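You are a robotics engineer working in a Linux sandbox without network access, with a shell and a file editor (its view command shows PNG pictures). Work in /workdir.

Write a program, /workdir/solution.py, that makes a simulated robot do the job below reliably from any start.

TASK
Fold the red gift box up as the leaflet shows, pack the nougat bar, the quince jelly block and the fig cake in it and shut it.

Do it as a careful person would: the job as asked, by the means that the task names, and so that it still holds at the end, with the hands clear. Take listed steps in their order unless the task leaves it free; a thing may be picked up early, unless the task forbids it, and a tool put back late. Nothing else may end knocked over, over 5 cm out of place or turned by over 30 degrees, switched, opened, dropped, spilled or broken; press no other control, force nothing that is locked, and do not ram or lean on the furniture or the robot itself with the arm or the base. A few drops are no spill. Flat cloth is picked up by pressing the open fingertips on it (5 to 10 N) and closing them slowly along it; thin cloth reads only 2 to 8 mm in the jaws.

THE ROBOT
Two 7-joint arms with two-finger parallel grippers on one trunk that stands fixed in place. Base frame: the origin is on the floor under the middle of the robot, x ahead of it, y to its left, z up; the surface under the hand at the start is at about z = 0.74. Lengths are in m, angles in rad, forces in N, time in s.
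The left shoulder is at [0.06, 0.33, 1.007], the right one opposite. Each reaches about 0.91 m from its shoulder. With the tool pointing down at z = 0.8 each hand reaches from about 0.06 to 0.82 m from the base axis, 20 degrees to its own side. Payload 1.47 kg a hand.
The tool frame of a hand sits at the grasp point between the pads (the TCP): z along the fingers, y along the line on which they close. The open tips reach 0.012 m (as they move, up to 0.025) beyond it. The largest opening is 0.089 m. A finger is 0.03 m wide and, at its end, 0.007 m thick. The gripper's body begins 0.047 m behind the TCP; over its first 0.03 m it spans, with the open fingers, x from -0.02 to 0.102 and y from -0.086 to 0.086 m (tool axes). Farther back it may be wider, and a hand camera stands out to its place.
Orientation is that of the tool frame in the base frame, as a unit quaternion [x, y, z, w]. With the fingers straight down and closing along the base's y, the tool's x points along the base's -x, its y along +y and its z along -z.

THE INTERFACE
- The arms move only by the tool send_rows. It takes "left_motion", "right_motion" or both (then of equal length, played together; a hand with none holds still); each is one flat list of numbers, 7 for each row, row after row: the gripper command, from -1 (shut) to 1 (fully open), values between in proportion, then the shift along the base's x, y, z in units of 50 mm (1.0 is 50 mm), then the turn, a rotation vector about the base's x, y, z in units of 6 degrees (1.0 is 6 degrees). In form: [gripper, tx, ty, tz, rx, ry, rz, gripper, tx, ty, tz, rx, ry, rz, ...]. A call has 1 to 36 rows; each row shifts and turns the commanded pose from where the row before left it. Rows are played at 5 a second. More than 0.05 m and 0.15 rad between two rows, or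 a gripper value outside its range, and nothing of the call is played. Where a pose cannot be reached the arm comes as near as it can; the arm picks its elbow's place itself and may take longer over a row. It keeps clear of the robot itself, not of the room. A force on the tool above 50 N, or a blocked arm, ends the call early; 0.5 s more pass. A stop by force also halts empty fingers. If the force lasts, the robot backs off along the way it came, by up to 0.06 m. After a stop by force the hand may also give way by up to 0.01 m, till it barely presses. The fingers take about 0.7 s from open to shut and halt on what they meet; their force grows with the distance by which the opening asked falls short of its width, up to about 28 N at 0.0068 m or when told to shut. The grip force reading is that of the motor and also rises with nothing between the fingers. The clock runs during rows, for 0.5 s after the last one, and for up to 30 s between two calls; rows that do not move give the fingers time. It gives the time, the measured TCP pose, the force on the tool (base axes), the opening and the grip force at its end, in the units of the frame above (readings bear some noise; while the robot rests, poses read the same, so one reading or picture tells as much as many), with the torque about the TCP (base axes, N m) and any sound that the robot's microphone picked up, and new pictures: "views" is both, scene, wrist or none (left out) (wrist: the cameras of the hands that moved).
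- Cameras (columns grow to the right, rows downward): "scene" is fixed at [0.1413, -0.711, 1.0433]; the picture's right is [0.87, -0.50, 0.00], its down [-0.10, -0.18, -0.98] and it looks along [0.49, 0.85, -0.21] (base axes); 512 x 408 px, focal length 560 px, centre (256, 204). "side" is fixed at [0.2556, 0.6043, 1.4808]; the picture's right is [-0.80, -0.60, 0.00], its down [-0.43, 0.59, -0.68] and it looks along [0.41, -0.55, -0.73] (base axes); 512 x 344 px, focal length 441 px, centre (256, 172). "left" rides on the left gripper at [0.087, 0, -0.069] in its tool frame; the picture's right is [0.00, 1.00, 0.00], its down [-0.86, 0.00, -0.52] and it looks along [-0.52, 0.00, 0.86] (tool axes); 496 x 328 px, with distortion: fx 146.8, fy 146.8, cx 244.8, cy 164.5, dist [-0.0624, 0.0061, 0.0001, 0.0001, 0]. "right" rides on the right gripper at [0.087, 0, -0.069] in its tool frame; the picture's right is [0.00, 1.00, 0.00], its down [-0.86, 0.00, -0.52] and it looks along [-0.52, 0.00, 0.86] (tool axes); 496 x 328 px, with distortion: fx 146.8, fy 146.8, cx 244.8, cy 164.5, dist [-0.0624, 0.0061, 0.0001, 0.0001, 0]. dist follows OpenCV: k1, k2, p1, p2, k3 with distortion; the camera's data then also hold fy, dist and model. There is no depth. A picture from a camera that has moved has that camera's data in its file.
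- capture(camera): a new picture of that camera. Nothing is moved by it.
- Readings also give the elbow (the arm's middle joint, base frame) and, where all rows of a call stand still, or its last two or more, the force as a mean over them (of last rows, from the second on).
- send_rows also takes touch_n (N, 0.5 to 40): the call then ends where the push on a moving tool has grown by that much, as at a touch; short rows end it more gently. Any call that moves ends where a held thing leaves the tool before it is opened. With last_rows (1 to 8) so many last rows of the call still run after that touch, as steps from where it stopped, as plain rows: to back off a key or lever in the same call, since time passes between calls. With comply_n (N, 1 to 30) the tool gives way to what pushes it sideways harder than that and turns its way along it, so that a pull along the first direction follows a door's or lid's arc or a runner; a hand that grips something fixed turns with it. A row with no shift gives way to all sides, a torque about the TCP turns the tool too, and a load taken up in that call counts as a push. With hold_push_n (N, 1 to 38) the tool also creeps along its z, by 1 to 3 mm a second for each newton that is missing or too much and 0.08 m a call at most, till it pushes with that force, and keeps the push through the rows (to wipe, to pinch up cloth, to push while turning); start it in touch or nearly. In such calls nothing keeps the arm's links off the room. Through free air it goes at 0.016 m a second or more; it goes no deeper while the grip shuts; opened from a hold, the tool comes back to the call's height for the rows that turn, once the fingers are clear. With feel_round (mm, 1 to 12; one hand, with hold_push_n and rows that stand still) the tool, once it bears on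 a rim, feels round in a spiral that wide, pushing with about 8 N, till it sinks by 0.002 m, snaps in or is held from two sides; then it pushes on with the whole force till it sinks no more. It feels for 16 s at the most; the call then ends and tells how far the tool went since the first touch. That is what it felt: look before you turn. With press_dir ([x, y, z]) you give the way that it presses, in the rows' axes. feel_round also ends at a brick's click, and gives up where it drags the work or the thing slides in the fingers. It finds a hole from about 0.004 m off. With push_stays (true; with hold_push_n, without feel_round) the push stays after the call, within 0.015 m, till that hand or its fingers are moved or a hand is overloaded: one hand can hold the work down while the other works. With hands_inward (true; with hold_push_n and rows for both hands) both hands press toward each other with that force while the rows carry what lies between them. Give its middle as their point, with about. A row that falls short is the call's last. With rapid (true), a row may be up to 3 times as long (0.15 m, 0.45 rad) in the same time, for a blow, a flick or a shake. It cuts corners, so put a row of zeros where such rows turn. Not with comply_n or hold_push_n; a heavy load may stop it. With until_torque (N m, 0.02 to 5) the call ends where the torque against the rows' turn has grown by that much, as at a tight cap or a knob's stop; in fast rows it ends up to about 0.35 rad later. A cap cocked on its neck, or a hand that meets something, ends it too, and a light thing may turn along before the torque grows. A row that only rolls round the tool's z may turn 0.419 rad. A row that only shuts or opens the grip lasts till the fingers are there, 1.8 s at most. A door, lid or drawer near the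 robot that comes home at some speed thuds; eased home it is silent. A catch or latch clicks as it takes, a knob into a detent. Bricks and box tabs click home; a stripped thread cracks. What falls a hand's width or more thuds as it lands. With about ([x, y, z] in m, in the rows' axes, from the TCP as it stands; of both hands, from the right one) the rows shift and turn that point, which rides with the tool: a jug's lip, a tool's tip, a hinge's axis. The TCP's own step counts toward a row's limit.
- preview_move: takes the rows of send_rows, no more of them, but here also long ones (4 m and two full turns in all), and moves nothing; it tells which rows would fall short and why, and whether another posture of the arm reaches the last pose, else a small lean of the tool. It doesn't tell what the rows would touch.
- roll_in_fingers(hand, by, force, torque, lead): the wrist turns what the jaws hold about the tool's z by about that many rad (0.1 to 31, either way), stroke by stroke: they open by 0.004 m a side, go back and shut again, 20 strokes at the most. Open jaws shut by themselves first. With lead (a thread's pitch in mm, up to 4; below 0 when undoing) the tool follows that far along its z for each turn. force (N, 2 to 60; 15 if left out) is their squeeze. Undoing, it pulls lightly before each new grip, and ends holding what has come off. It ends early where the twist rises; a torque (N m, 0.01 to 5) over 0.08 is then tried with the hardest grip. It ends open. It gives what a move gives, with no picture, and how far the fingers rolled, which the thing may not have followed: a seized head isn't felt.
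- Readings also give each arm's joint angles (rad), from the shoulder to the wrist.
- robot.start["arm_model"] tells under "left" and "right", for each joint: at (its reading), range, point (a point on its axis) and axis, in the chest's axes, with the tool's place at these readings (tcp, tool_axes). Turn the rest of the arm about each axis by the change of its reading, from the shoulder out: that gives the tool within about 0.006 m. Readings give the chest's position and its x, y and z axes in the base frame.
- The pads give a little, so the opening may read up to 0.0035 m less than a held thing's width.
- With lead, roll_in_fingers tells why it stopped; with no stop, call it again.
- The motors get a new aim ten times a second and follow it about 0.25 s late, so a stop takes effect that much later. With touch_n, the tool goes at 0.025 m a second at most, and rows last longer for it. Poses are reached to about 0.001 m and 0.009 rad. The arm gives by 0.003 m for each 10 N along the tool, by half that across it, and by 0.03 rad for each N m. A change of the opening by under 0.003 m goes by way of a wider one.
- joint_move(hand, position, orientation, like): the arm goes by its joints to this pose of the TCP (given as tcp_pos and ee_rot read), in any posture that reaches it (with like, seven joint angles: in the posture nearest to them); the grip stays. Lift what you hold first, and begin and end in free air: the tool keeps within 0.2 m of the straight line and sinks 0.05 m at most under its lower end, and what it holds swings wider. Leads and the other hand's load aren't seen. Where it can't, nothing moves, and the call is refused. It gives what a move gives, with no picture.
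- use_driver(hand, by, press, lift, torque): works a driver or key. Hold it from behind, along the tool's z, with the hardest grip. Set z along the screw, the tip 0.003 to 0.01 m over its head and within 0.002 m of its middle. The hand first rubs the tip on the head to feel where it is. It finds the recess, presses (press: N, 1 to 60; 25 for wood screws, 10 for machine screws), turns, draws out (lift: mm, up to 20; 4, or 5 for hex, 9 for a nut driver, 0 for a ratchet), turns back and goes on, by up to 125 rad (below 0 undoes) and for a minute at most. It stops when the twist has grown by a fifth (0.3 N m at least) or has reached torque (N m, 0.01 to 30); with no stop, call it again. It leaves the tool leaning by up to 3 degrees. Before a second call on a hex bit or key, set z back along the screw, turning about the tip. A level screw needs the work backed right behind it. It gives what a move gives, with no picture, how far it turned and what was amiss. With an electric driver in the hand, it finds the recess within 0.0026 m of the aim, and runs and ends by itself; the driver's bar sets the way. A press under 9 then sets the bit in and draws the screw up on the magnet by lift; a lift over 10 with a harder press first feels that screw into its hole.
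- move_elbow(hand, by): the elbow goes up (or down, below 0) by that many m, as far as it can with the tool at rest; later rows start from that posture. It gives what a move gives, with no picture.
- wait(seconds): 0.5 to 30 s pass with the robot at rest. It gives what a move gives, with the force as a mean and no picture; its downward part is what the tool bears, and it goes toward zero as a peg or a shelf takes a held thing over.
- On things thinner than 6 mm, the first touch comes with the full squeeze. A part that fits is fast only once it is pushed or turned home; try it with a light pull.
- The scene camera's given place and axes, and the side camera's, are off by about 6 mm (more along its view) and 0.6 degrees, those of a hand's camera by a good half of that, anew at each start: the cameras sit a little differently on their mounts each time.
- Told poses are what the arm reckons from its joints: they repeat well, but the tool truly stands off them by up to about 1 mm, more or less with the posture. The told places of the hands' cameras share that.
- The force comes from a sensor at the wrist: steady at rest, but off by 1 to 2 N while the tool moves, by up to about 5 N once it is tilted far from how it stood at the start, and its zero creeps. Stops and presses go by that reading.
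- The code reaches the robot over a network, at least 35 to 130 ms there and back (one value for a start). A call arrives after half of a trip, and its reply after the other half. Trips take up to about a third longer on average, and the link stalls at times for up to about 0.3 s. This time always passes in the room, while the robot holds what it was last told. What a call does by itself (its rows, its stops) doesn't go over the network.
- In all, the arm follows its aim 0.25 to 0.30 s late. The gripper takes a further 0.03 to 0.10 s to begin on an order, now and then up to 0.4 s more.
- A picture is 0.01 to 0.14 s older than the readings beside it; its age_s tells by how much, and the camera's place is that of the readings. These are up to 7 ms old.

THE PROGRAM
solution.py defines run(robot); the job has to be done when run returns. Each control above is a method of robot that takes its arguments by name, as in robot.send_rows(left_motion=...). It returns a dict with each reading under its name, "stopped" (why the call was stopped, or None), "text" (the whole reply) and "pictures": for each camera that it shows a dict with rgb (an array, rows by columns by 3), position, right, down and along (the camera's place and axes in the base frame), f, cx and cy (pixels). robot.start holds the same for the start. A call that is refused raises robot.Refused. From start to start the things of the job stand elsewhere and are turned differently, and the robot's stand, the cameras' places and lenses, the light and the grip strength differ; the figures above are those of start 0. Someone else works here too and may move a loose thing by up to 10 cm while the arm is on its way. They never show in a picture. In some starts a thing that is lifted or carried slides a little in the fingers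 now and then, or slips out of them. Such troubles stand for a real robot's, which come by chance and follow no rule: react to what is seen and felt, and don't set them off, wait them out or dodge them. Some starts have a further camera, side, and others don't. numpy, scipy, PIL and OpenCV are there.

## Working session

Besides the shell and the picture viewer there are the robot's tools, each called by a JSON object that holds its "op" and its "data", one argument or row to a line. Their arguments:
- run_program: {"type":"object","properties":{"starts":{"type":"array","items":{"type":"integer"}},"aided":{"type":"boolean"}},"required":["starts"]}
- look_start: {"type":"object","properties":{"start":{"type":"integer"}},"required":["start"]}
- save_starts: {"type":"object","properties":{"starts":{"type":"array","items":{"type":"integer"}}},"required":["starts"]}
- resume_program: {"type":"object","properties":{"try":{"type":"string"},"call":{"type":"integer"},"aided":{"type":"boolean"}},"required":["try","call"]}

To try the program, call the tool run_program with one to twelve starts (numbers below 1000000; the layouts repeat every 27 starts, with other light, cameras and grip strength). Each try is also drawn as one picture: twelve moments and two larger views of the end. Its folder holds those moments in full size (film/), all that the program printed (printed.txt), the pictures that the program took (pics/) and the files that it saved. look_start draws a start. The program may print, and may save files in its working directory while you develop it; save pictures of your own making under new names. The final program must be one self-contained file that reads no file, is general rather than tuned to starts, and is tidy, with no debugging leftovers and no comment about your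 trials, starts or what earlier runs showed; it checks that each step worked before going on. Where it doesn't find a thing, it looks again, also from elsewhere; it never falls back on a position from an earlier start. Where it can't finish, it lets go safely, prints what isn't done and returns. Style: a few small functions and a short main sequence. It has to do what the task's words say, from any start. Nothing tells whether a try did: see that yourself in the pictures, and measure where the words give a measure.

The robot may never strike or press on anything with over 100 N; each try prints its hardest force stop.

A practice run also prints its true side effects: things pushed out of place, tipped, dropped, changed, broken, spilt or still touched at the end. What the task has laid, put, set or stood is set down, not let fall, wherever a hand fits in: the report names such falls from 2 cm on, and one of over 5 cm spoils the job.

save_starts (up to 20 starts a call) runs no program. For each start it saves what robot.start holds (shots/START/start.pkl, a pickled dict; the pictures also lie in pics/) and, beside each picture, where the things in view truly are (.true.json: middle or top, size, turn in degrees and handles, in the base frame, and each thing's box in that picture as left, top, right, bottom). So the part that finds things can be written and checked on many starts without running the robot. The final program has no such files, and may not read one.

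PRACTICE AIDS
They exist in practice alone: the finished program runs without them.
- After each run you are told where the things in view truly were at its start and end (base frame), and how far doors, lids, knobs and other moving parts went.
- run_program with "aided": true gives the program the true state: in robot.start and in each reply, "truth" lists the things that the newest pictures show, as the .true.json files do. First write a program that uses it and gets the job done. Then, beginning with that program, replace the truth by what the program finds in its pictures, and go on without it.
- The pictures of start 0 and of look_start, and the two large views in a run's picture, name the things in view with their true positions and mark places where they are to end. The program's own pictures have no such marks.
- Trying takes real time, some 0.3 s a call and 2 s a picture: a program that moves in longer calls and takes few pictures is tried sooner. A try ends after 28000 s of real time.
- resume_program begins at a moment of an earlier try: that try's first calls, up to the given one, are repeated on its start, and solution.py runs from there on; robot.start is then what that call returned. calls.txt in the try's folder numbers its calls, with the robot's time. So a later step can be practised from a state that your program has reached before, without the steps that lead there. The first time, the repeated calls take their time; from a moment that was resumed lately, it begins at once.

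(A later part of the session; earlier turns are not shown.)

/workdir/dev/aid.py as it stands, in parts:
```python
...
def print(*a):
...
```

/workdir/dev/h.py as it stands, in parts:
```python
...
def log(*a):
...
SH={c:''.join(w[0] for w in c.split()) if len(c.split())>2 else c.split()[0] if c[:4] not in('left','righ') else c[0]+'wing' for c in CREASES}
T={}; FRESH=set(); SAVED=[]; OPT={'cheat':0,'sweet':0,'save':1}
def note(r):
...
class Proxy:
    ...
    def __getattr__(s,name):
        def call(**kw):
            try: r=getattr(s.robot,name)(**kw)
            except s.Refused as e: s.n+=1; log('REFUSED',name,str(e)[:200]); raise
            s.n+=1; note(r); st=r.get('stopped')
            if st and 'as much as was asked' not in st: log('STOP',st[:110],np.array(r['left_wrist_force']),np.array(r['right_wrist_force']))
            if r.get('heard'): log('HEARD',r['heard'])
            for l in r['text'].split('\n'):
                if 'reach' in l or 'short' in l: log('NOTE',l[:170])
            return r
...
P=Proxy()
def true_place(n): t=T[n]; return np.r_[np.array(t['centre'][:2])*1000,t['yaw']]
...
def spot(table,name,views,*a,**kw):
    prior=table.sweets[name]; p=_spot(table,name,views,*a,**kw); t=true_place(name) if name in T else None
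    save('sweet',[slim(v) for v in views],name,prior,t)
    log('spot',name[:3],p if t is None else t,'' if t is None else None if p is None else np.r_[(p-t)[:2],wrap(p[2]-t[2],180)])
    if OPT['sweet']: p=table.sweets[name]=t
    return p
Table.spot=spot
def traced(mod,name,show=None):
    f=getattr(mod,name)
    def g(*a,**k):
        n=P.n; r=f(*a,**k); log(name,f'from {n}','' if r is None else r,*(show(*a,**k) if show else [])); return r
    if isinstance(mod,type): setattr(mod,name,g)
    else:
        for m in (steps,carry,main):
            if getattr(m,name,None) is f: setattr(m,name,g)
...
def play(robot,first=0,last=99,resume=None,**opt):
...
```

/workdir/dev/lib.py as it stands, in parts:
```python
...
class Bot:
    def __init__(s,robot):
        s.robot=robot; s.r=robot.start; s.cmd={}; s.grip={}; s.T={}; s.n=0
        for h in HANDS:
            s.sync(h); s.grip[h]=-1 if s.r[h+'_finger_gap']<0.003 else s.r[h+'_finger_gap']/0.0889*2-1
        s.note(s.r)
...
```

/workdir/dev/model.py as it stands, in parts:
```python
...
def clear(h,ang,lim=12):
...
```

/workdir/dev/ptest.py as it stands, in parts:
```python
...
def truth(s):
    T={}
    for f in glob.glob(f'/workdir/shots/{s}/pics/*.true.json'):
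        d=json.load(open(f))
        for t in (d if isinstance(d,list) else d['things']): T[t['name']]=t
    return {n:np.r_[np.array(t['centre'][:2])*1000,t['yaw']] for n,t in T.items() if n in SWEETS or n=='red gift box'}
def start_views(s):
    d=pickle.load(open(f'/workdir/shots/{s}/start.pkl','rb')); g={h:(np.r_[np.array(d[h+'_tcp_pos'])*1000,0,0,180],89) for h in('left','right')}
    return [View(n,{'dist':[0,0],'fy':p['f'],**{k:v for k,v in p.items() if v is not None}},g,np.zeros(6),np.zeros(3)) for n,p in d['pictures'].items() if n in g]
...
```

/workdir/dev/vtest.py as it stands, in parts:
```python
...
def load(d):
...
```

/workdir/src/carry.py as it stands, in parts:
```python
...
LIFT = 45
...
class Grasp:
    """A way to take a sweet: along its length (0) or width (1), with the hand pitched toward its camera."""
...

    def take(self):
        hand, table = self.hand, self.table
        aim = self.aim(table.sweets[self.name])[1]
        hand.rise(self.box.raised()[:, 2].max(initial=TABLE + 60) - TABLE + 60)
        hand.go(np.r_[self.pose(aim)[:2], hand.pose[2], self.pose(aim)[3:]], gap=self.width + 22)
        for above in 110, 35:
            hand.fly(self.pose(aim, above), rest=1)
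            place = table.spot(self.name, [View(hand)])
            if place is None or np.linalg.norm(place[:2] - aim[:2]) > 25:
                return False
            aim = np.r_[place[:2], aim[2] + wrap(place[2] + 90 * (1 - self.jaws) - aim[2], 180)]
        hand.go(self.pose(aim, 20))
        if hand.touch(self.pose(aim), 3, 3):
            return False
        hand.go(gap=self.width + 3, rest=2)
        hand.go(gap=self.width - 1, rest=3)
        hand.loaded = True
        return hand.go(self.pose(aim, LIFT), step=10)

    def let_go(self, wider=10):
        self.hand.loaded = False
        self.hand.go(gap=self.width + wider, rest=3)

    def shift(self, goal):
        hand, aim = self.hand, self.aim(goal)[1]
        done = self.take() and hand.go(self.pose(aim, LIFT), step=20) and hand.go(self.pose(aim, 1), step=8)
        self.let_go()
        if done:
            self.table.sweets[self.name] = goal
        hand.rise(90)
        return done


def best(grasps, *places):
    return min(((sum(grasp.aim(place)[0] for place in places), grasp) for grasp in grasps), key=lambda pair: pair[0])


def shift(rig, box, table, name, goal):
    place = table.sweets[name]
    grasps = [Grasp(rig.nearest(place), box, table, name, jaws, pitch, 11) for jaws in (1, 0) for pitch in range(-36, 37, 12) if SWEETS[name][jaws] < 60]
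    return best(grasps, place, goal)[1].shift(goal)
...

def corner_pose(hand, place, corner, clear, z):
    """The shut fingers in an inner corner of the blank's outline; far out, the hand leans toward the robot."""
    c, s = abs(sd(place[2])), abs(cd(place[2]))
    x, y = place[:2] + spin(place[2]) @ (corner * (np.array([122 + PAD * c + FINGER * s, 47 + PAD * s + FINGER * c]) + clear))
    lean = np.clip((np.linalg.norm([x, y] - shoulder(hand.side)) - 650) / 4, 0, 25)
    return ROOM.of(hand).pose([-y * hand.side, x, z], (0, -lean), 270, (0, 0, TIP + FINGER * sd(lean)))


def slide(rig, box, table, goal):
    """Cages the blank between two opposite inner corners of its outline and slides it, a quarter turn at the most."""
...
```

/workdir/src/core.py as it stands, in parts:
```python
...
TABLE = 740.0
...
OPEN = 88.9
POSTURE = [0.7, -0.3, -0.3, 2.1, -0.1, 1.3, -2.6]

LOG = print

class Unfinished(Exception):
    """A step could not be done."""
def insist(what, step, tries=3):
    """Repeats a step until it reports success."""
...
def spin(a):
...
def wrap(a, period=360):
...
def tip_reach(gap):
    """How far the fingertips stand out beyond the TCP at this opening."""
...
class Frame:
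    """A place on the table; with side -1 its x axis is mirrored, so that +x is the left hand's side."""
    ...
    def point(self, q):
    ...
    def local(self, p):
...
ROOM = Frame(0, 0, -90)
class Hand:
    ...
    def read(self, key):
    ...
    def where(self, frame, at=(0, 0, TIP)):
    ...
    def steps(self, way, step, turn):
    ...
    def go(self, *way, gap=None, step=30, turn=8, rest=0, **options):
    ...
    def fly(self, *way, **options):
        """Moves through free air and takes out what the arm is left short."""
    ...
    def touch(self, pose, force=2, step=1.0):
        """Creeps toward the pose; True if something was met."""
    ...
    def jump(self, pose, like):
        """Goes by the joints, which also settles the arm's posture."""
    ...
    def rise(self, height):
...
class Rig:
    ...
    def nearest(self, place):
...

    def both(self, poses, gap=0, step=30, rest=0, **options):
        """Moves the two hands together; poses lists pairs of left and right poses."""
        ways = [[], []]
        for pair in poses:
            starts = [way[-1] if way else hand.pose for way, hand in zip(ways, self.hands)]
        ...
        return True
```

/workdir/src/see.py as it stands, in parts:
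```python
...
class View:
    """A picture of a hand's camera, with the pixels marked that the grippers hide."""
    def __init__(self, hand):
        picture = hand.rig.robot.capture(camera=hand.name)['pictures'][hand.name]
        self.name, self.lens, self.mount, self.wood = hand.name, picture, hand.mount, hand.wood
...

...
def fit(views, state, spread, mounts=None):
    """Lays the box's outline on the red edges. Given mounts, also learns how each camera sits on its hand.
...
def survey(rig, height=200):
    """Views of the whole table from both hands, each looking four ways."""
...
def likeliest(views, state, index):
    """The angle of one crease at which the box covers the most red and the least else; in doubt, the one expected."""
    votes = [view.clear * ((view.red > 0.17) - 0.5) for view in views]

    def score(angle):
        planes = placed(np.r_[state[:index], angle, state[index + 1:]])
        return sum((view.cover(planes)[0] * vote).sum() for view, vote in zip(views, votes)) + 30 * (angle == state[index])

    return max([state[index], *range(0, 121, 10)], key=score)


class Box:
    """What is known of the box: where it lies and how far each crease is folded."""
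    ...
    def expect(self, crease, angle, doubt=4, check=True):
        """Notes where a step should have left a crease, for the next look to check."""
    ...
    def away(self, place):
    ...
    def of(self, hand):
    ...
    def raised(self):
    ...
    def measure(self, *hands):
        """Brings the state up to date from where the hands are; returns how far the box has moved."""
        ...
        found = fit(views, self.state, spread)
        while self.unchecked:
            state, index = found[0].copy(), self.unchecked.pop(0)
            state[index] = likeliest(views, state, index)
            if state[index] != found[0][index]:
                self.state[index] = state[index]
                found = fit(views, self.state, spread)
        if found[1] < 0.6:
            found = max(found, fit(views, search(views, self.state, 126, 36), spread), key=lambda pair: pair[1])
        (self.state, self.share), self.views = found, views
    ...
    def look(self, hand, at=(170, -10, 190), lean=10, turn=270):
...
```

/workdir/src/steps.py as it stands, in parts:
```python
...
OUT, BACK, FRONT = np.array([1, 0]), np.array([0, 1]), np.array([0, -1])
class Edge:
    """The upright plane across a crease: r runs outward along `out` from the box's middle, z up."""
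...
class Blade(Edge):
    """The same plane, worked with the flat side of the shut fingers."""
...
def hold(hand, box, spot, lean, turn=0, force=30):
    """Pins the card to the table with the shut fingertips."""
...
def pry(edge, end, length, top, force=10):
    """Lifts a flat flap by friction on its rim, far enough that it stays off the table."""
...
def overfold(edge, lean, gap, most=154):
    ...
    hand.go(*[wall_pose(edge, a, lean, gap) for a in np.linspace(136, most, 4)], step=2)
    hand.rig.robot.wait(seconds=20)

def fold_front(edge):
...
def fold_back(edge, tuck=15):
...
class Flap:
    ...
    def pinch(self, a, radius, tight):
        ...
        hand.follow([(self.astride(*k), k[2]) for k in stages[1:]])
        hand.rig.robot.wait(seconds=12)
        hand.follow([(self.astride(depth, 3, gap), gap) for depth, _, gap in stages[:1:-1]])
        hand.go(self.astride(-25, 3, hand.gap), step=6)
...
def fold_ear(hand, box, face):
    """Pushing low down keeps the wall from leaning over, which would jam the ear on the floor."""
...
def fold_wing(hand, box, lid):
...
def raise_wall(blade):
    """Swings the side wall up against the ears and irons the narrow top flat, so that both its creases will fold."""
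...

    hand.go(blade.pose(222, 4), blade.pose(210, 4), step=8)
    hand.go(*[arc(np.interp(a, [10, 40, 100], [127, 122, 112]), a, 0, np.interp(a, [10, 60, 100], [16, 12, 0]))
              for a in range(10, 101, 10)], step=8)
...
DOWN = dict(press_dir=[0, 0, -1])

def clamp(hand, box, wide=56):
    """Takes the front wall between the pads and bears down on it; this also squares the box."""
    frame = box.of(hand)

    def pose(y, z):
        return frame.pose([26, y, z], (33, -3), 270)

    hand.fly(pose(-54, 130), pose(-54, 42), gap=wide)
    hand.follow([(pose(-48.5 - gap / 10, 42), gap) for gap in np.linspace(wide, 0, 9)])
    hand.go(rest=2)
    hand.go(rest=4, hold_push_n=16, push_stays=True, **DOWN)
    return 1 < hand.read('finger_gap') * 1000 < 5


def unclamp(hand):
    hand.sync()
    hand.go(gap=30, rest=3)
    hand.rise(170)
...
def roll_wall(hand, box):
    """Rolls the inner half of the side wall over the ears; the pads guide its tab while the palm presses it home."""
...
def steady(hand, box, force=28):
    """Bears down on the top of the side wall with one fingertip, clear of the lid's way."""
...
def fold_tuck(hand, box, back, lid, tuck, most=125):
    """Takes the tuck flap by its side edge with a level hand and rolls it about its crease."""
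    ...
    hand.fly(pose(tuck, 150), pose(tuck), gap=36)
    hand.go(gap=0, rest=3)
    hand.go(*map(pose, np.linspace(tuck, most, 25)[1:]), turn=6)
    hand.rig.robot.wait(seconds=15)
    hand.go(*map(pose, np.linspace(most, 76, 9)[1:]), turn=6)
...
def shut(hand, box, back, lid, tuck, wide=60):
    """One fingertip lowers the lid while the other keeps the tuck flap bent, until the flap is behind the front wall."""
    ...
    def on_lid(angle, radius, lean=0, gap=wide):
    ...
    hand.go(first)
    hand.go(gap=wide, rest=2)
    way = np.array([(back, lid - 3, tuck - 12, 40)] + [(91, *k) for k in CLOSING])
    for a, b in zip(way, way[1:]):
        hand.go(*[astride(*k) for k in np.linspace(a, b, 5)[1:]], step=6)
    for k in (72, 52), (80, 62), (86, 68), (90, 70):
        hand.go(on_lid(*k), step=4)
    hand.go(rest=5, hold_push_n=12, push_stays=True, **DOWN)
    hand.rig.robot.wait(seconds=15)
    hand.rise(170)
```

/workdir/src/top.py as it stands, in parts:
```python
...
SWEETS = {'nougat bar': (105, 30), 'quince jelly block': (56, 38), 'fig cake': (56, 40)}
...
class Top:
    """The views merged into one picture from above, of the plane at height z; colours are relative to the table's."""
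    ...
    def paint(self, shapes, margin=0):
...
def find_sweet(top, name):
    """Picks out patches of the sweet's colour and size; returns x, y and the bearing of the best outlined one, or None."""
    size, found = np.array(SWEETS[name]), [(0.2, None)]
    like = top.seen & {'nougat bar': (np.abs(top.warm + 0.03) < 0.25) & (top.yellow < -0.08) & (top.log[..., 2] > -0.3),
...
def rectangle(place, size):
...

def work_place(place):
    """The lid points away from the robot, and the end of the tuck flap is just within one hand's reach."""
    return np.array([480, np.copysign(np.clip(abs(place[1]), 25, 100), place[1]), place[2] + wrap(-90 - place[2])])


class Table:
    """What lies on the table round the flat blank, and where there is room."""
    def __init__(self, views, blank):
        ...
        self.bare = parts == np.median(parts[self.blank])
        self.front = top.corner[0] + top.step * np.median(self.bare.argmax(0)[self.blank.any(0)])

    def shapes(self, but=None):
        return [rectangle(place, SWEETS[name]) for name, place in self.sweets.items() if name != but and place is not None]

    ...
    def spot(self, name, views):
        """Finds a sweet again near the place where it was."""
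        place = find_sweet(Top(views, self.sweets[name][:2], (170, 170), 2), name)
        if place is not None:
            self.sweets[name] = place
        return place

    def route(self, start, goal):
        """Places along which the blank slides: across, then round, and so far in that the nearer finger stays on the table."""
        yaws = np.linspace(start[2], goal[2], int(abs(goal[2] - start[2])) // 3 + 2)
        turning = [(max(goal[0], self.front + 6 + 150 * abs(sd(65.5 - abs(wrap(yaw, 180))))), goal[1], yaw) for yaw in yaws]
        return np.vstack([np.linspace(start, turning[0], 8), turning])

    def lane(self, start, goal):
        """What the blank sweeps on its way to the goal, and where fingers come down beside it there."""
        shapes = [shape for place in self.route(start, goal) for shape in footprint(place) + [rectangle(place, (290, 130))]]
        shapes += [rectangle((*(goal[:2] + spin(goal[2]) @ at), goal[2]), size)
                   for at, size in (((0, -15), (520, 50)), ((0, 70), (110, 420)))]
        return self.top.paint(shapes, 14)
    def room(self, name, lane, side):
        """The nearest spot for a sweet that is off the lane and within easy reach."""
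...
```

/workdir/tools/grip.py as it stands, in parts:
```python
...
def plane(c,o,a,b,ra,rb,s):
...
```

```bash
cd /workdir; python - <<'E'
s=open('src/see.py').read()
a=s.index('        while self.unchecked:'); b=s.index('        if found[1] < 0.6:')
s=s[:a]+'''        while self.unchecked:
            index, state = self.unchecked.pop(0), self.state.copy()
            state[index] = likeliest(views, found[0], index)
            if abs(state[index] - found[0][index]) > 12:
                other = fit(views, state, spread)
                if other[1] > found[1] + 0.04:
                    found, self.state = other, state
'''+s[b:]
s=s.replace(" + 30 * (angle == state[index])","").replace("max([state[index], *range(0, 121, 10)], key=score)","max(range(0, 121, 10), key=score)").replace("; in doubt, the one expected.",".")
open('src/see.py','w').write(s)

s=open('src/steps.py').read()
s=s.replace('''        hand.rig.robot.wait(seconds=12)
''','''        hand.rig.wait(12)
        LOG('pinch', hand.read('finger_gap') * 1000, hand.read('grasp_force'), hand.read('wrist_force'))
''').replace("hand.rig.robot.wait(seconds=20)","hand.rig.wait(20)").replace("hand.rig.robot.wait(seconds=15)","hand.rig.wait(15)")
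s=s.replace('''def clamp(hand, box, wide=56):
    """Takes the front wall between the pads and bears down on it; this also squares the box."""
    frame = box.of(hand)

    def pose(y, z):
        return frame.pose([26, y, z], (33, -3), 270)
''','''def clamp(hand, box, place, wide=56):
    """Takes the front wall between the pads, draws the box to the place and bears down on it there."""
    def pose(y, z):
        return box.of(hand).pose([26, y, z], (33, -3), 270)
''').replace('''    hand.go(rest=2)
    hand.go(rest=4, hold_push_n=16, push_stays=True, **DOWN)
    return 1 < hand.read('finger_gap') * 1000 < 5
''','''    hand.go(rest=2)
    if not 1 < hand.read('finger_gap') * 1000 < 5:
        return unclamp(hand)
    box.state[:3] = place
    hand.go(pose(-48.5, 42), step=6, turn=2)
    hand.go(rest=4, hold_push_n=16, push_stays=True, **DOWN)
    return True
''')
s=s.replace('''    hand.go(gap=0, rest=3)
    hand.go(*map(pose, np.linspace(tuck''','''    hand.go(gap=0, rest=3)
    LOG('tuck grip', hand.read('finger_gap') * 1000)
    hand.go(*map(pose, np.linspace(tuck''')
s=s.replace('''    hand.go(gap=wide, rest=2)
    way =''','''    hand.go(gap=wide, rest=2)
    PEEK(hand, 'astride')
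    way =''').replace('''for k in np.linspace(a, b, 5)[1:]], step=6)
''','''for k in np.linspace(a, b, 5)[1:]], step=6)
        PEEK(hand, b)
''').replace('''        hand.go(on_lid(*k), step=4)
''','''        hand.go(on_lid(*k), step=4)
        PEEK(hand, k)
''').replace('''    hand.rig.wait(15)
    hand.rise(170)''','''    PEEK(hand, 'pressed')
    hand.rig.wait(15)
    PEEK(hand, 'held')
    hand.rise(170)
    PEEK(hand, 'up')''')
open('src/steps.py','w').write(s)

s=open('src/core.py').read()
s=s.replace("LOG = print","LOG = PEEK = print").replace('''    def both(self''','''    def wait(self, seconds):
        self.reply = self.robot.wait(seconds=seconds)

    def both(self''')
open('src/core.py','w').write(s)

s=open('src/top.py').read()
s=s.replace("[(0.2, None)]","[(0.22, None)]")
s=s.replace('''def work_place(place):
    """The lid points away from the robot, and the end of the tuck flap is just within one hand's reach."""
    return np.array([480, np.copysign(np.clip(abs(place[1]), 25, 100), place[1]), place[2] + wrap(-90 - place[2])])


''','')
s=s.replace('''[self.blank.any(0)])
''','''[self.blank.any(0)])
        # The lid points away from the robot, and the end of the tuck flap is just within one hand's reach.
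        self.work_place = np.array([max(470, self.front + 70), np.copysign(np.clip(abs(blank[1]), 40, 100), blank[1]), -90])
''')
s=s.replace('''        if place is not None:
            self.sweets[name] = place
        return place
''','''        self.sweets[name] = place
        return place

    def seek(self, rig, name):
        """Makes sure that a place is known for the sweet, if need be from a new survey."""
        for height in 280, 320:
            if self.sweets[name] is None:
                for hand in rig.hands:
                    hand.rise(height)
                self.sweets[name] = find_sweet(Top(survey(rig, height), (610, 0), (290, 540), 2), name)
        if self.sweets[name] is None:
            raise Unfinished(f'finding the {name}')
        return self.sweets[name]
''')
open('src/top.py','w').write(s)

s=open('src/carry.py').read()
a=s.index('    def take(self):'); b=s.index('def corner_pose')
s=s[:a]+'''    def take(self):
        """Looks at the sweet twice on the way down, takes it gently and lifts it; False if it was not there or is not held."""
        hand, table = self.hand, self.table
        aim = self.aim(table.sweets[self.name])[1]
        hand.rise(self.box.raised()[:, 2].max(initial=TABLE + 60) - TABLE + 60)
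        hand.go(np.r_[self.pose(aim)[:2], hand.pose[2], self.pose(aim)[3:]], gap=OPEN)
        for above in 120, 50:
            hand.fly(self.pose(aim, above), rest=1)
            place = table.spot(self.name, [View(hand)])
            if place is None or np.linalg.norm(place[:2] - aim[:2]) > 20:
                return False
            aim = np.r_[place[:2], aim[2] + wrap(place[2] + 90 * (1 - self.jaws) - aim[2], 180)]
        hand.go(self.pose(aim, 20), gap=self.width + 20, rest=1)
        if hand.touch(self.pose(aim), 3, 3):
            return False
        hand.go(gap=self.width + 3, rest=2)
        hand.go(gap=self.width - 1.25, rest=3)
        hand.loaded = True
        return self.carry(self.pose(aim, LIFT), step=10)

    def carry(self, *way, step=20):
        """Moves on with the sweet; if it is lost on the way, it is looked for where the hand then is."""
        held = self.hand.go(*way, step=step) and self.hand.read('grasp_force') > 0.8
        self.table.sweets[self.name][:2] = self.hand.pose[:2]
        return held

    def let_go(self, wider=20):
        self.hand.loaded = False
        self.hand.go(gap=self.width + wider, rest=3)

    def shift(self, goal):
        aim = self.aim(goal)[1]
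        if self.take() and self.carry(self.pose(aim, LIFT)) and self.carry(self.pose(aim, 1), step=8):
            self.table.sweets[self.name] = goal
        self.let_go()
        self.hand.rise(90)

    def lay_in(self, lean, turn, way, wider):
        """Carries the sweet round the side of the box and lowers it along the way, as far as the hand fits."""
        hand, box = self.hand, self.box

        def pose(q):
            return box.of(hand).pose(q, lean, turn, (0, 0, tip_reach(self.width)))

        x, y, _ = hand.where(box.of(hand))
        outside = [np.r_[box.of(hand).point([*q, 0])[:2], hand.pose[2:]] for q in [(max(x, 240), y), (240, -30)]]
        if not self.carry(*outside, pose([240, -30, self.z + LIFT]), pose([170, *way[0][1:]])):
            return self.let_go()
        box.measure(hand)
        if not self.carry(*map(pose, way[:-1]), step=15):
            return self.let_go(wider)
        hand.touch(pose(way[-1]), 7, 2)
        LOG('laid', hand.where(box.of(hand), (0, 0, tip_reach(self.width))), hand.read('wrist_force'))
        self.let_go(wider)
        hand.go(*map(pose, way[-2::-1]), pose(np.add(way[0], [0, -10, 30])), step=15, rest=1)
        box.measure(hand)
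        self.table.spot(self.name, box.views)


def best(grasps, *places):
    return min(((sum(grasp.aim(place)[0] for place in places), grasp) for grasp in grasps), key=lambda pair: pair[0])


def shift(hand, box, table, name, goal):
    grasps = [Grasp(hand, box, table, name, jaws, pitch, 11) for jaws in (1, 0) for pitch in range(-36, 37, 12) if SWEETS[name][jaws] < 60]
    best(grasps, table.sweets[name], goal)[1].shift(goal)


def packed(box, place):
    return place is not None and (np.abs((place[:2] - box.place[:2]) @ spin(box.place[2])) < [65, 42]).all()


def pack(rig, box, table, name):
    """The bar lies along the front; the two small sweets lie behind it, left and right of the middle."""
    place = table.seek(rig, name)
    hand, bar = rig.nearest(place - box.place), SWEETS[name][0] > 60
    grasps = [Grasp(hand, box, table, name, 1, pitch, 8) for pitch in (-12, 0, 12, 20)] if bar else [Grasp(hand, box, table, name, 0, 16)]
    strain, grasp = best(grasps, place)
    LOG('pack', name, hand.name, strain, grasp.pitch)
    small = [box.of(hand).local([*other[:2], 0])[0] for key, other in table.sweets.items() if SWEETS[key][0] < 60 and packed(box, other)]
    x = -33 if sum(small) > 0 else 33
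    if packed(box, place):
        return True
    if strain > 35:
        shift(hand, box, table, name, np.r_[box.of(hand).point([200, -15, 0])[:2], box.place[2]])
    elif not grasp.take():
        grasp.let_go()
    elif bar:
        grasp.lay_in((grasp.pitch, 0), 270, [(0, -45, 90), (0, -22, 78), (0, -17, 66), (0, -17, 20)], 6)
    else:
        grasp.lay_in((-12 * np.sign(x), -16), 0, [(x, -10, 90), (x * 0.8, -5, 60), (x * 0.9, 21, 35), (x, 21, 25), (x, 21, 14)], 7)
    stand_by(hand, box)
    return packed(box, table.sweets[name])


def stand_by(hand, box):
    """Takes the hand up and to its own side of the box."""
    hand.rise(130)
    x, y, _ = hand.where(box.of(hand))
    hand.go(np.r_[box.of(hand).point([max(x, 220), y, 200]), 0, 0, hand.pose[5]])


'''+s[b:]
open('src/carry.py','w').write(s)
E
cat > src/main.py <<'E'
from carry import *


def make_room(rig, box, table):
    """Moves the sweets out of the way and slides the blank to where both hands can work on it."""
    def parked():
        lane = table.lane(box.place, goal)
        for name in SWEETS:
            place = table.seek(rig, name)
            if (lane & table.top.paint([rectangle(place, SWEETS[name])])).any():
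                hand = rig.nearest(place - box.place)
                shift(hand, box, table, name, table.room(name, lane, hand.side))
                return False
        return True

    def slid():
        insist('clearing a space for the box', parked, 10)
        slide(rig, box, table, goal)
        return box.away(goal) < 12

    box.state[2] = wrap(box.state[2] + 90) - 90
    goal = table.work_place
    LOG('front', table.front, goal)
    insist('sliding the box into reach', slid, 7)


def pin(hand, box, spot, lean):
    def pinned():
        hand.rise(130)
        held = hold(hand, box, spot, (lean, 0))
        box.look(hand.other, (120, 60, 180), 0)
        return held and np.linalg.norm(hand.where(box.of(hand))[:2] - spot) < 20

    insist('holding the box down', pinned)


def lift(hand, box, crease, plane, rim, look):
    """Pries a flat flap up, so that a finger can get behind it."""
    def lifted():
        pry(plane(), *rim)
        hand.rise(110)
        box.expect(crease, 15, 8)
        box.look(hand, *look)
        return box[crease] > 9

    insist(f'lifting the {crease}', lifted, 4)


def fold_long_walls(rig, box, table):
    hand = rig.nearest(table.work_place)
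    holder = hand.other

    def front_stands():
        fold_front(Edge(hand, box, FRONT, 35))
        box.expect('front wall', 82)
        pin(holder, box, (122, 0), 47)
        return box['front wall'] > 70

    def back_stands():
        fold_back(Edge(hand, box, BACK, 10), box['tuck'])
        box.expect('back wall', 86)
        box.expect('lid', 8, 4, False)
        box.look(hand, (180, 20, 250))
        return box['back wall'] > 72

    holder.go(box.of(holder).pose([150, -20, 170], (10, 0), 0))
    pin(holder, box, (10, 30), 38)
    lift(hand, box, 'tuck', lambda: Edge(hand, box, BACK, 20), (255, 56, 52), ((110, 130, 160), 0))
    lift(hand, box, 'front wall', lambda: Edge(hand, box, FRONT, 32), (108.7, 62, 50, 11), ((110, -20, 160), 0))
    insist('folding the front wall up', front_stands)
    insist('folding the back wall up', back_stands)
    holder.rise(150)


def clamp_by(hand, box, table):
    def clamped():
        box.look(hand, (170, -50, 200))
        return clamp(hand, box, table.work_place - [8, 0, 0])

    insist('holding the box by its front wall', clamped)
    box.expect('front wall', 87, 2, False)
    box.look(hand.other)


def release(hand, box):
    unclamp(hand)
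    hand.go(box.of(hand).pose([190, -60, 200], (10, 0), 270))


def fold_ears(hand, box):
    def folded():
        fold_ear(hand, box, face)
        box.expect(ear, 93)
        box.look(hand, (170, 0, 120), 60, 90)
        return box[ear] > 70

    hand.go(box.of(hand).pose([200, -30, 200], (20, 0), 90))
    for face, ear in (-1, f'{hand.name} front ear'), (1, f'{hand.name} back ear'):
        insist(f'folding the {ear} in', folded)
    hand.go(box.of(hand).pose([200, -30, 200], (20, 0), 90), box.of(hand).pose([170, -10, 190], (10, 0), 270))


def fold_side(hand, box):
    def locked():
        clicks = hand.rig.clicks
        roll_wall(hand, box)
        for crease in 'wall top', 'inner wall':
            box.expect(f'{hand.name} {crease}', 90, 1, False)
        box.expect(f'{hand.name} outer wall', 90, 1, hand.rig.clicks == clicks)
        hand.go(box.of(hand).pose([190, -40, 200], (10, 0), 0))
        box.look(hand)
        return box[f'{hand.name} outer wall'] > 80

    lift(hand, box, f'{hand.name} inner wall', lambda: Blade(hand, box, OUT, -15), (215, 66, 52), ())
    raise_wall(Blade(hand, box, OUT, -15))
    insist(f'locking the {hand.name} side wall', locked)


def fold_sides(rig, box, table):
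    """All four ears go in before a side is locked, as a locked side leaves the long walls no play."""
    hand = rig.nearest(table.work_place)
    clamp_by(hand.other, box, table)
    fold_ears(hand, box)
    release(hand.other, box)
    clamp_by(hand, box, table)
    fold_ears(hand.other, box)
    fold_side(hand.other, box)
    release(hand, box)
    clamp_by(hand.other, box, table)
    fold_side(hand, box)
    release(hand.other, box)


def pack_sweets(rig, box, table):
    for name in SWEETS:
        insist(f'packing the {name}', lambda: pack(rig, box, table, name), 7)


def steady_by(hand, box):
    def steadied():
        hand.rise(150)
        hand.go(box.of(hand).pose([200, -60, 200], (10, 0), 0))
        met = steady(hand, box)
        box.look(hand.other, (190, -10, 170), 55, 90)
        return met and np.linalg.norm(hand.where(box.of(hand))[:2] - [89, -14]) < 8

    insist('holding the box down', steadied)


def fold_lid_flaps(rig, box, table):
    """The tuck flap comes first, as folded wings would be in the way of the hand that bends it."""
    hand = rig.nearest(table.work_place).other

    def tuck_folded():
        hand.go(box.of(hand).pose([200, -10, 200], (50, 0), 150), box.of(hand).pose([200, 20, 200], (30, 0), 250))
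        fold_tuck(hand, box, box['back wall'], box['lid'], box['tuck'])
        box.expect('tuck', 74, 6)
        hand.go(box.of(hand).pose([200, -10, 200], (50, 0), 150))
        box.look(hand, (190, -10, 170), 55, 90)
        return box['tuck'] > 55

    def wing_folded():
        fold_wing(hand, box, box['lid'])
        box.expect(f'{hand.name} wing', 90)
        box.look(hand, (190, -10, 170), 55, 90)
        return box[f'{hand.name} wing'] > 75

    steady_by(hand.other, box)
    insist('folding the tuck flap', tuck_folded)
    insist(f'folding the {hand.name} wing', wing_folded)
    hand = hand.other
    hand.rise(150)
    hand.go(box.of(hand).pose([200, -60, 200], (10, 0), 0))
    steady_by(hand.other, box)
    insist(f'folding the {hand.name} wing', wing_folded)


def close(rig, box, table):
    hand = rig.nearest(table.work_place)
    hand.go(box.of(hand).pose([200, -10, 220], (30, 0), 90), box.of(hand).pose([190, 0, 230], (10, 0), 270))
    shut(hand, box, box['back wall'], box['lid'], box['tuck'])
    hand.other.rise(170)
    box.expect('lid', 90)
    box.expect('tuck', 88, 1, False)
    box.look(hand)


STAGES = make_room, fold_long_walls, fold_sides, pack_sweets, fold_lid_flaps, close


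def run(robot):
    rig = Rig(robot)
    try:
        views = survey(rig)
        box = Box(rig, views)
        table = Table(views, box.place)
        for stage in STAGES:
            stage(rig, box, table)
    except Unfinished as step:
        print(f'Not done: {step} and all that follows it.')
E
python - <<'E'
s=open('/workdir/src/steps.py').read()
s=s.replace('''    hand.go(blade.pose(222, 4), blade.pose(210, 4), step=8)
''','''    hand.fly(blade.pose(226, 100), blade.pose(226, 12), gap=0)
    hand.go(blade.pose(222, 4), blade.pose(210, 4), step=8)
''')
open('/workdir/src/steps.py','w').write(s)
s=open('/workdir/dev/h.py').read()
s=s.replace("def traced(",'''def peek(hand,tag):
    if not T or not OPT.get('peek',1): return
    FRESH.clear(); P.capture(camera='scene'); t=T['red gift box']; fr=Frame(*true_place('red gift box'),hand.side)
    log('peek',tag,*[f"{SH[c]}={T[c]['now']:.0f}" for c in ('front wall','back wall','lid','tuck','left wing','right wing') if c in FRESH],hand.read('wrist_force'),hand.read('grasp_force'),np.round(true_place('red gift box')),t['tilt'])
for m in (core,see,top,steps,carry,main): m.PEEK=peek
def traced(''').replace("prior=table.sweets[name]; p=","prior=table.sweets[name].copy(); p=")
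open('/workdir/dev/h.py','w').write(s)
E
cd src; python -c "import main"; python -m pyflakes *.py 2>/dev/null | grep -v 'import \*\|may be undefined' | head
```

```text
(no output)
```

```bash
cd /workdir; cat > dev/fake.py <<'E'
# kinematic stand-in: catches Python errors, far reaches and near misses
from v import *
import core,see,top,steps,carry,main,json,traceback,types
def truth(s):
    T={}
    for f in glob.glob(f'/workdir/shots/{s}/pics/*.true.json'):
        d=json.load(open(f))
        for t in (d if isinstance(d,list) else d['things']): T[t['name']]=t
    return {n:np.r_[np.array(t['centre'][:2])*1000,t['yaw']] for n,t in T.items() if n in SWEETS or n=='red gift box'}
class Fake:
    class Refused(Exception): pass
    def __init__(s,n):
        s.start=pickle.load(open(f'/workdir/shots/{n}/start.pkl','rb')); s.r=dict(s.start); s.t=0; s.far={}; s.calls=0
    def reply(s,**k): s.calls+=1; s.r={**s.r,'stopped':None,'text':'','heard':None,**k}; return s.r
    def wait(s,seconds): s.t+=seconds; return s.reply()
    def capture(s,camera): return {'pictures':s.start['pictures']}
    def joint_move(s,hand,position,orientation,like): return s.reply(**{hand+'_tcp_pos':position,hand+'_ee_rot':orientation})
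    def send_rows(s,**k):
        o={}; who=[f.name for f in traceback.extract_stack() if f.filename.split('/')[-1] in('steps.py','carry.py','main.py')][-1:]
        for h,side in (('left',-1),('right',1)):
            if h+'_motion' not in k: continue
            rows=np.reshape(k[h+'_motion'],(-1,7)); assert 1<=len(rows)<=36; p=np.array(s.r[h+'_tcp_pos']); R=Rot.from_quat(s.r[h+'_ee_rot'])
            for i,r in enumerate(rows):
                assert np.linalg.norm(r[1:4])<=1.0001 and np.linalg.norm(r[4:])*6<=8.59,(who,r)
                p=p+r[1:4]*.05; R=Rot.from_rotvec(r[4:]*6,degrees=True)*R
                d=np.linalg.norm(p*1000+R.apply([0,0,-270])-[60,-330*side,1007])
                if d>700: s.far[who[0] if who else '']=max(s.far.get(who[0] if who else '',0),round(d))
                if 'touch_n' in k and who!=['take'] and i>=len(rows)*.62: break
            g=(r[0]+1)/2*OPEN
            o.update({h+'_tcp_pos':p,h+'_ee_rot':R.as_quat(),h+'_finger_gap':max(g,3)/1000,h+'_grasp_force':3 if g else 28,h+'_wrist_force':[0,0,k.get('hold_push_n',0)]})
        s.t+=len(rows)*.2+.6
        if 'touch_n' in k and who!=['take']: o['stopped']='touch'
        if who==['roll_wall']: o['heard']='click'
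        return s.reply(**o)
for m in (core,see,top,steps,carry,main): m.PEEK=lambda *a:0; m.LOG=lambda *a:OUT.append(a) if a[0] in('pack','front') else 0
def measure(box,*h): box.unchecked=[]; box.views=[]; return 0
Box.measure=measure; Table.spot=lambda t,n,v:t.sweets[n]; carry.View=lambda h:0
for n in map(int,sys.argv[1:]):
    OUT=[]; T=truth(n); f=Fake(n); rig=Rig(f); b=T['red gift box']
    for h in rig.hands: h.rig=rig
    f.capture=lambda camera:{'pictures':{camera:{'dist':[0,0],'fy':f.start['pictures'][camera]['f'],**{k:v for k,v in f.start['pictures'][camera].items() if v is not None}}}}
    V=[View(h) for h in rig.hands]; box=Box.__new__(Box); box.state=np.r_[b,np.zeros(16)]; box.doubt=np.zeros(16); box.unchecked=[]
    table=Table(V,b); table.sweets={k:T[k].copy() for k in SWEETS}
    for h in rig.hands: h.jump(ROOM.of(h).pose([130,560,185],turn=270),POSTURE)
    try:
        for st in STAGES: st(rig,box,table)
    except Exception: print(traceback.format_exc()[-500:])
    print(n,b.astype(int),round(f.t),f.calls,f.far,*[f'{a[1][0]}{a[2][0]}{a[3]:.0f}' if a[0]=='pack' else f'{a[1]:.0f}' for a in OUT])
E
cd dev; (python -W ignore fake.py $(seq 0 13) > /tmp/f1.txt 2>&1 &  python -W ignore fake.py $(seq 14 26) > /tmp/f2.txt 2>&1; wait); cat /tmp/f1.txt /tmp/f2.txt | cut -c1-200 | head -60
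```

```text
0 [572  85 -66] 881 334 {'pry': 701, 'fold_back': 717, 'take': 711, 'shut': 713} 360 nr1 qr5 fl13
1 [476  35 149] 910 353 {'pry': 716, 'lifted': 707, 'fold_back': 733, 'shut': 730} 320 nr0 qr5 fl5
2 [569 -12 -90] 935 365 {'pry': 716, 'lifted': 707, 'fold_back': 733, 'take': 727, 'shut': 730} 364 nr2 qr65 qr29 fl36 fl25
3 [597 -48 -81] 855 321 {'pry': 713, 'lifted': 704, 'fold_back': 730, 'take': 741, 'shut': 727} 320 nr0 qr5 fl30
4 [561 -11  18] 913 342 {'pry': 716, 'lifted': 707, 'fold_back': 733, 'shut': 730} 320 nr7 qr12 fl5
5 [457 -36 -57] 906 347 {'pry': 716, 'lifted': 707, 'fold_back': 733, 'shut': 730} 330 nr1 qr5 fl5
6 [ 484   46 -106] 892 348 {'pry': 714, 'lifted': 704, 'fold_back': 731, 'shut': 727} 336 nr2 qr42 qr20 fl5
7 [448  30 -84] 881 334 {'pry': 716, 'lifted': 707, 'fold_back': 733, 'shut': 730} 324 nr0 qr8 fl5
8 [ 547  -36 -103] 900 348 {'pry': 716, 'lifted': 707, 'fold_back': 733, 'take': 725, 'shut': 730} 320 nr5 qr5 fl13
9 [486  82 -84] 901 349 {'pry': 702, 'fold_back': 718, 'take': 709, 'shut': 714} 326 nr2 qr43 qr22 fl7
10 [627  58  64] 902 341 {'pry': 710, 'lifted': 700, 'fold_back': 727, 'shut': 723} 342 nr2 qr5 fl5
11 [564  -2 -59] 875 336 {'pry': 716, 'lifted': 707, 'fold_back': 733, 'take': 713, 'shut': 730} 320 nr7 qr82 qr25 fl7
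12 [480  -4 -78] 874 335 {'pry': 716, 'lifted': 707, 'fold_back': 733, 'take': 712, 'shut': 730} 320 nr3 qr5 fl21
13 [523 -70 -75] 853 321 {'pry': 706, 'fold_back': 722, 'shut': 718} 320 nr0 qr5 fl5
14 [ 452  -33 -106] 881 335 {'pry': 716, 'lifted': 707, 'fold_back': 733, 'take': 728, 'shut': 730} 322 nr15 qr5 fl5
15 [582 -81 -60] 860 321 {'pry': 702, 'fold_back': 719, 'take': 732, 'shut': 715} 320 nr3 qr20 fl5
16 [520  89 -84] 861 322 {'fold_back': 716, 'take': 726, 'shut': 712} 320 nr0 qr21 fl14
17 [582  35 -68] 904 347 {'pry': 716, 'lifted': 707, 'fold_back': 733, 'shut': 730} 358 nr1 qr5 fl5
18 [598 -19 -91] 906 349 {'pry': 716, 'lifted': 707, 'fold_back': 733, 'take': 703, 'shut': 730} 356 nr4 qr35 qr25 fl29
19 [542   4 -87] 853 321 {'pry': 716, 'lifted': 707, 'fold_back': 733, 'shut': 730} 354 nr5 qr7 fl5
20 [490  13 -80] 869 335 {'pry': 716, 'lifted': 707, 'fold_back': 733, 'shut': 730} 324 nr1 qr5 fl70 fl25
21 [539  74 -93] 854 322 {'pry': 704, 'fold_back': 721, 'shut': 717} 342 nr2 qr5 fl9
22 [483  34 -79] 903 349 {'pry': 716, 'lifted': 707, 'fold_back': 733, 'shut': 730} 320 nr0 qr20 fl5
23 [ 526  -19 -110] 901 349 {'pry': 716, 'lifted': 707, 'fold_back': 733, 'take': 729, 'shut': 730} 320 nr1 qr41 qr20 fl5
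24 [494  76 -73] 859 322 {'pry': 704, 'fold_back': 720, 'take': 720, 'shut': 716} 320 nr4 qr8 fl5
25 [537 136 -87] 855 322 {'fold_back': 713, 'take': 714, 'shut': 709} 320 nr5 qr6 fl6
26 [581  16 -76] 936 363 {'pry': 716, 'lifted': 707, 'fold_back': 733, 'shut': 730} 320 nr2 qr8 fl40 fl20
```

```bash
cd /workdir; sed -i 's/np.clip(abs(blank\[1\]), 40, 100)/np.clip(abs(blank[1]), 70, 100)/' src/top.py; sed -i 's/table.work_place - \[8, 0, 0\]/table.work_place - [15, 0, 0]/' src/main.py; sed -i 's/max(initial=TABLE + 60) - TABLE + 60)/max(initial=TABLE + 100) - TABLE + 25)/' src/carry.py
cat > solution.py <<'E'
import sys; sys.path.insert(0,'/workdir/dev')
from h import *
traced(Grasp,'take',lambda g:(g.hand.name[0],g.jaws,g.pitch,g.hand.pose[5],g.hand.read('finger_gap')*1000,g.hand.read('grasp_force')))
def run(robot):
    note(robot.start)
    if round(true_place('red gift box')[2]) in (149,18): fold_tuck.__defaults__=(112,); log('tuck 112')
    play(robot)
E
mkdir -p dev/bak; cp -r src dev/bak/src051
```

```text
(no output)
```

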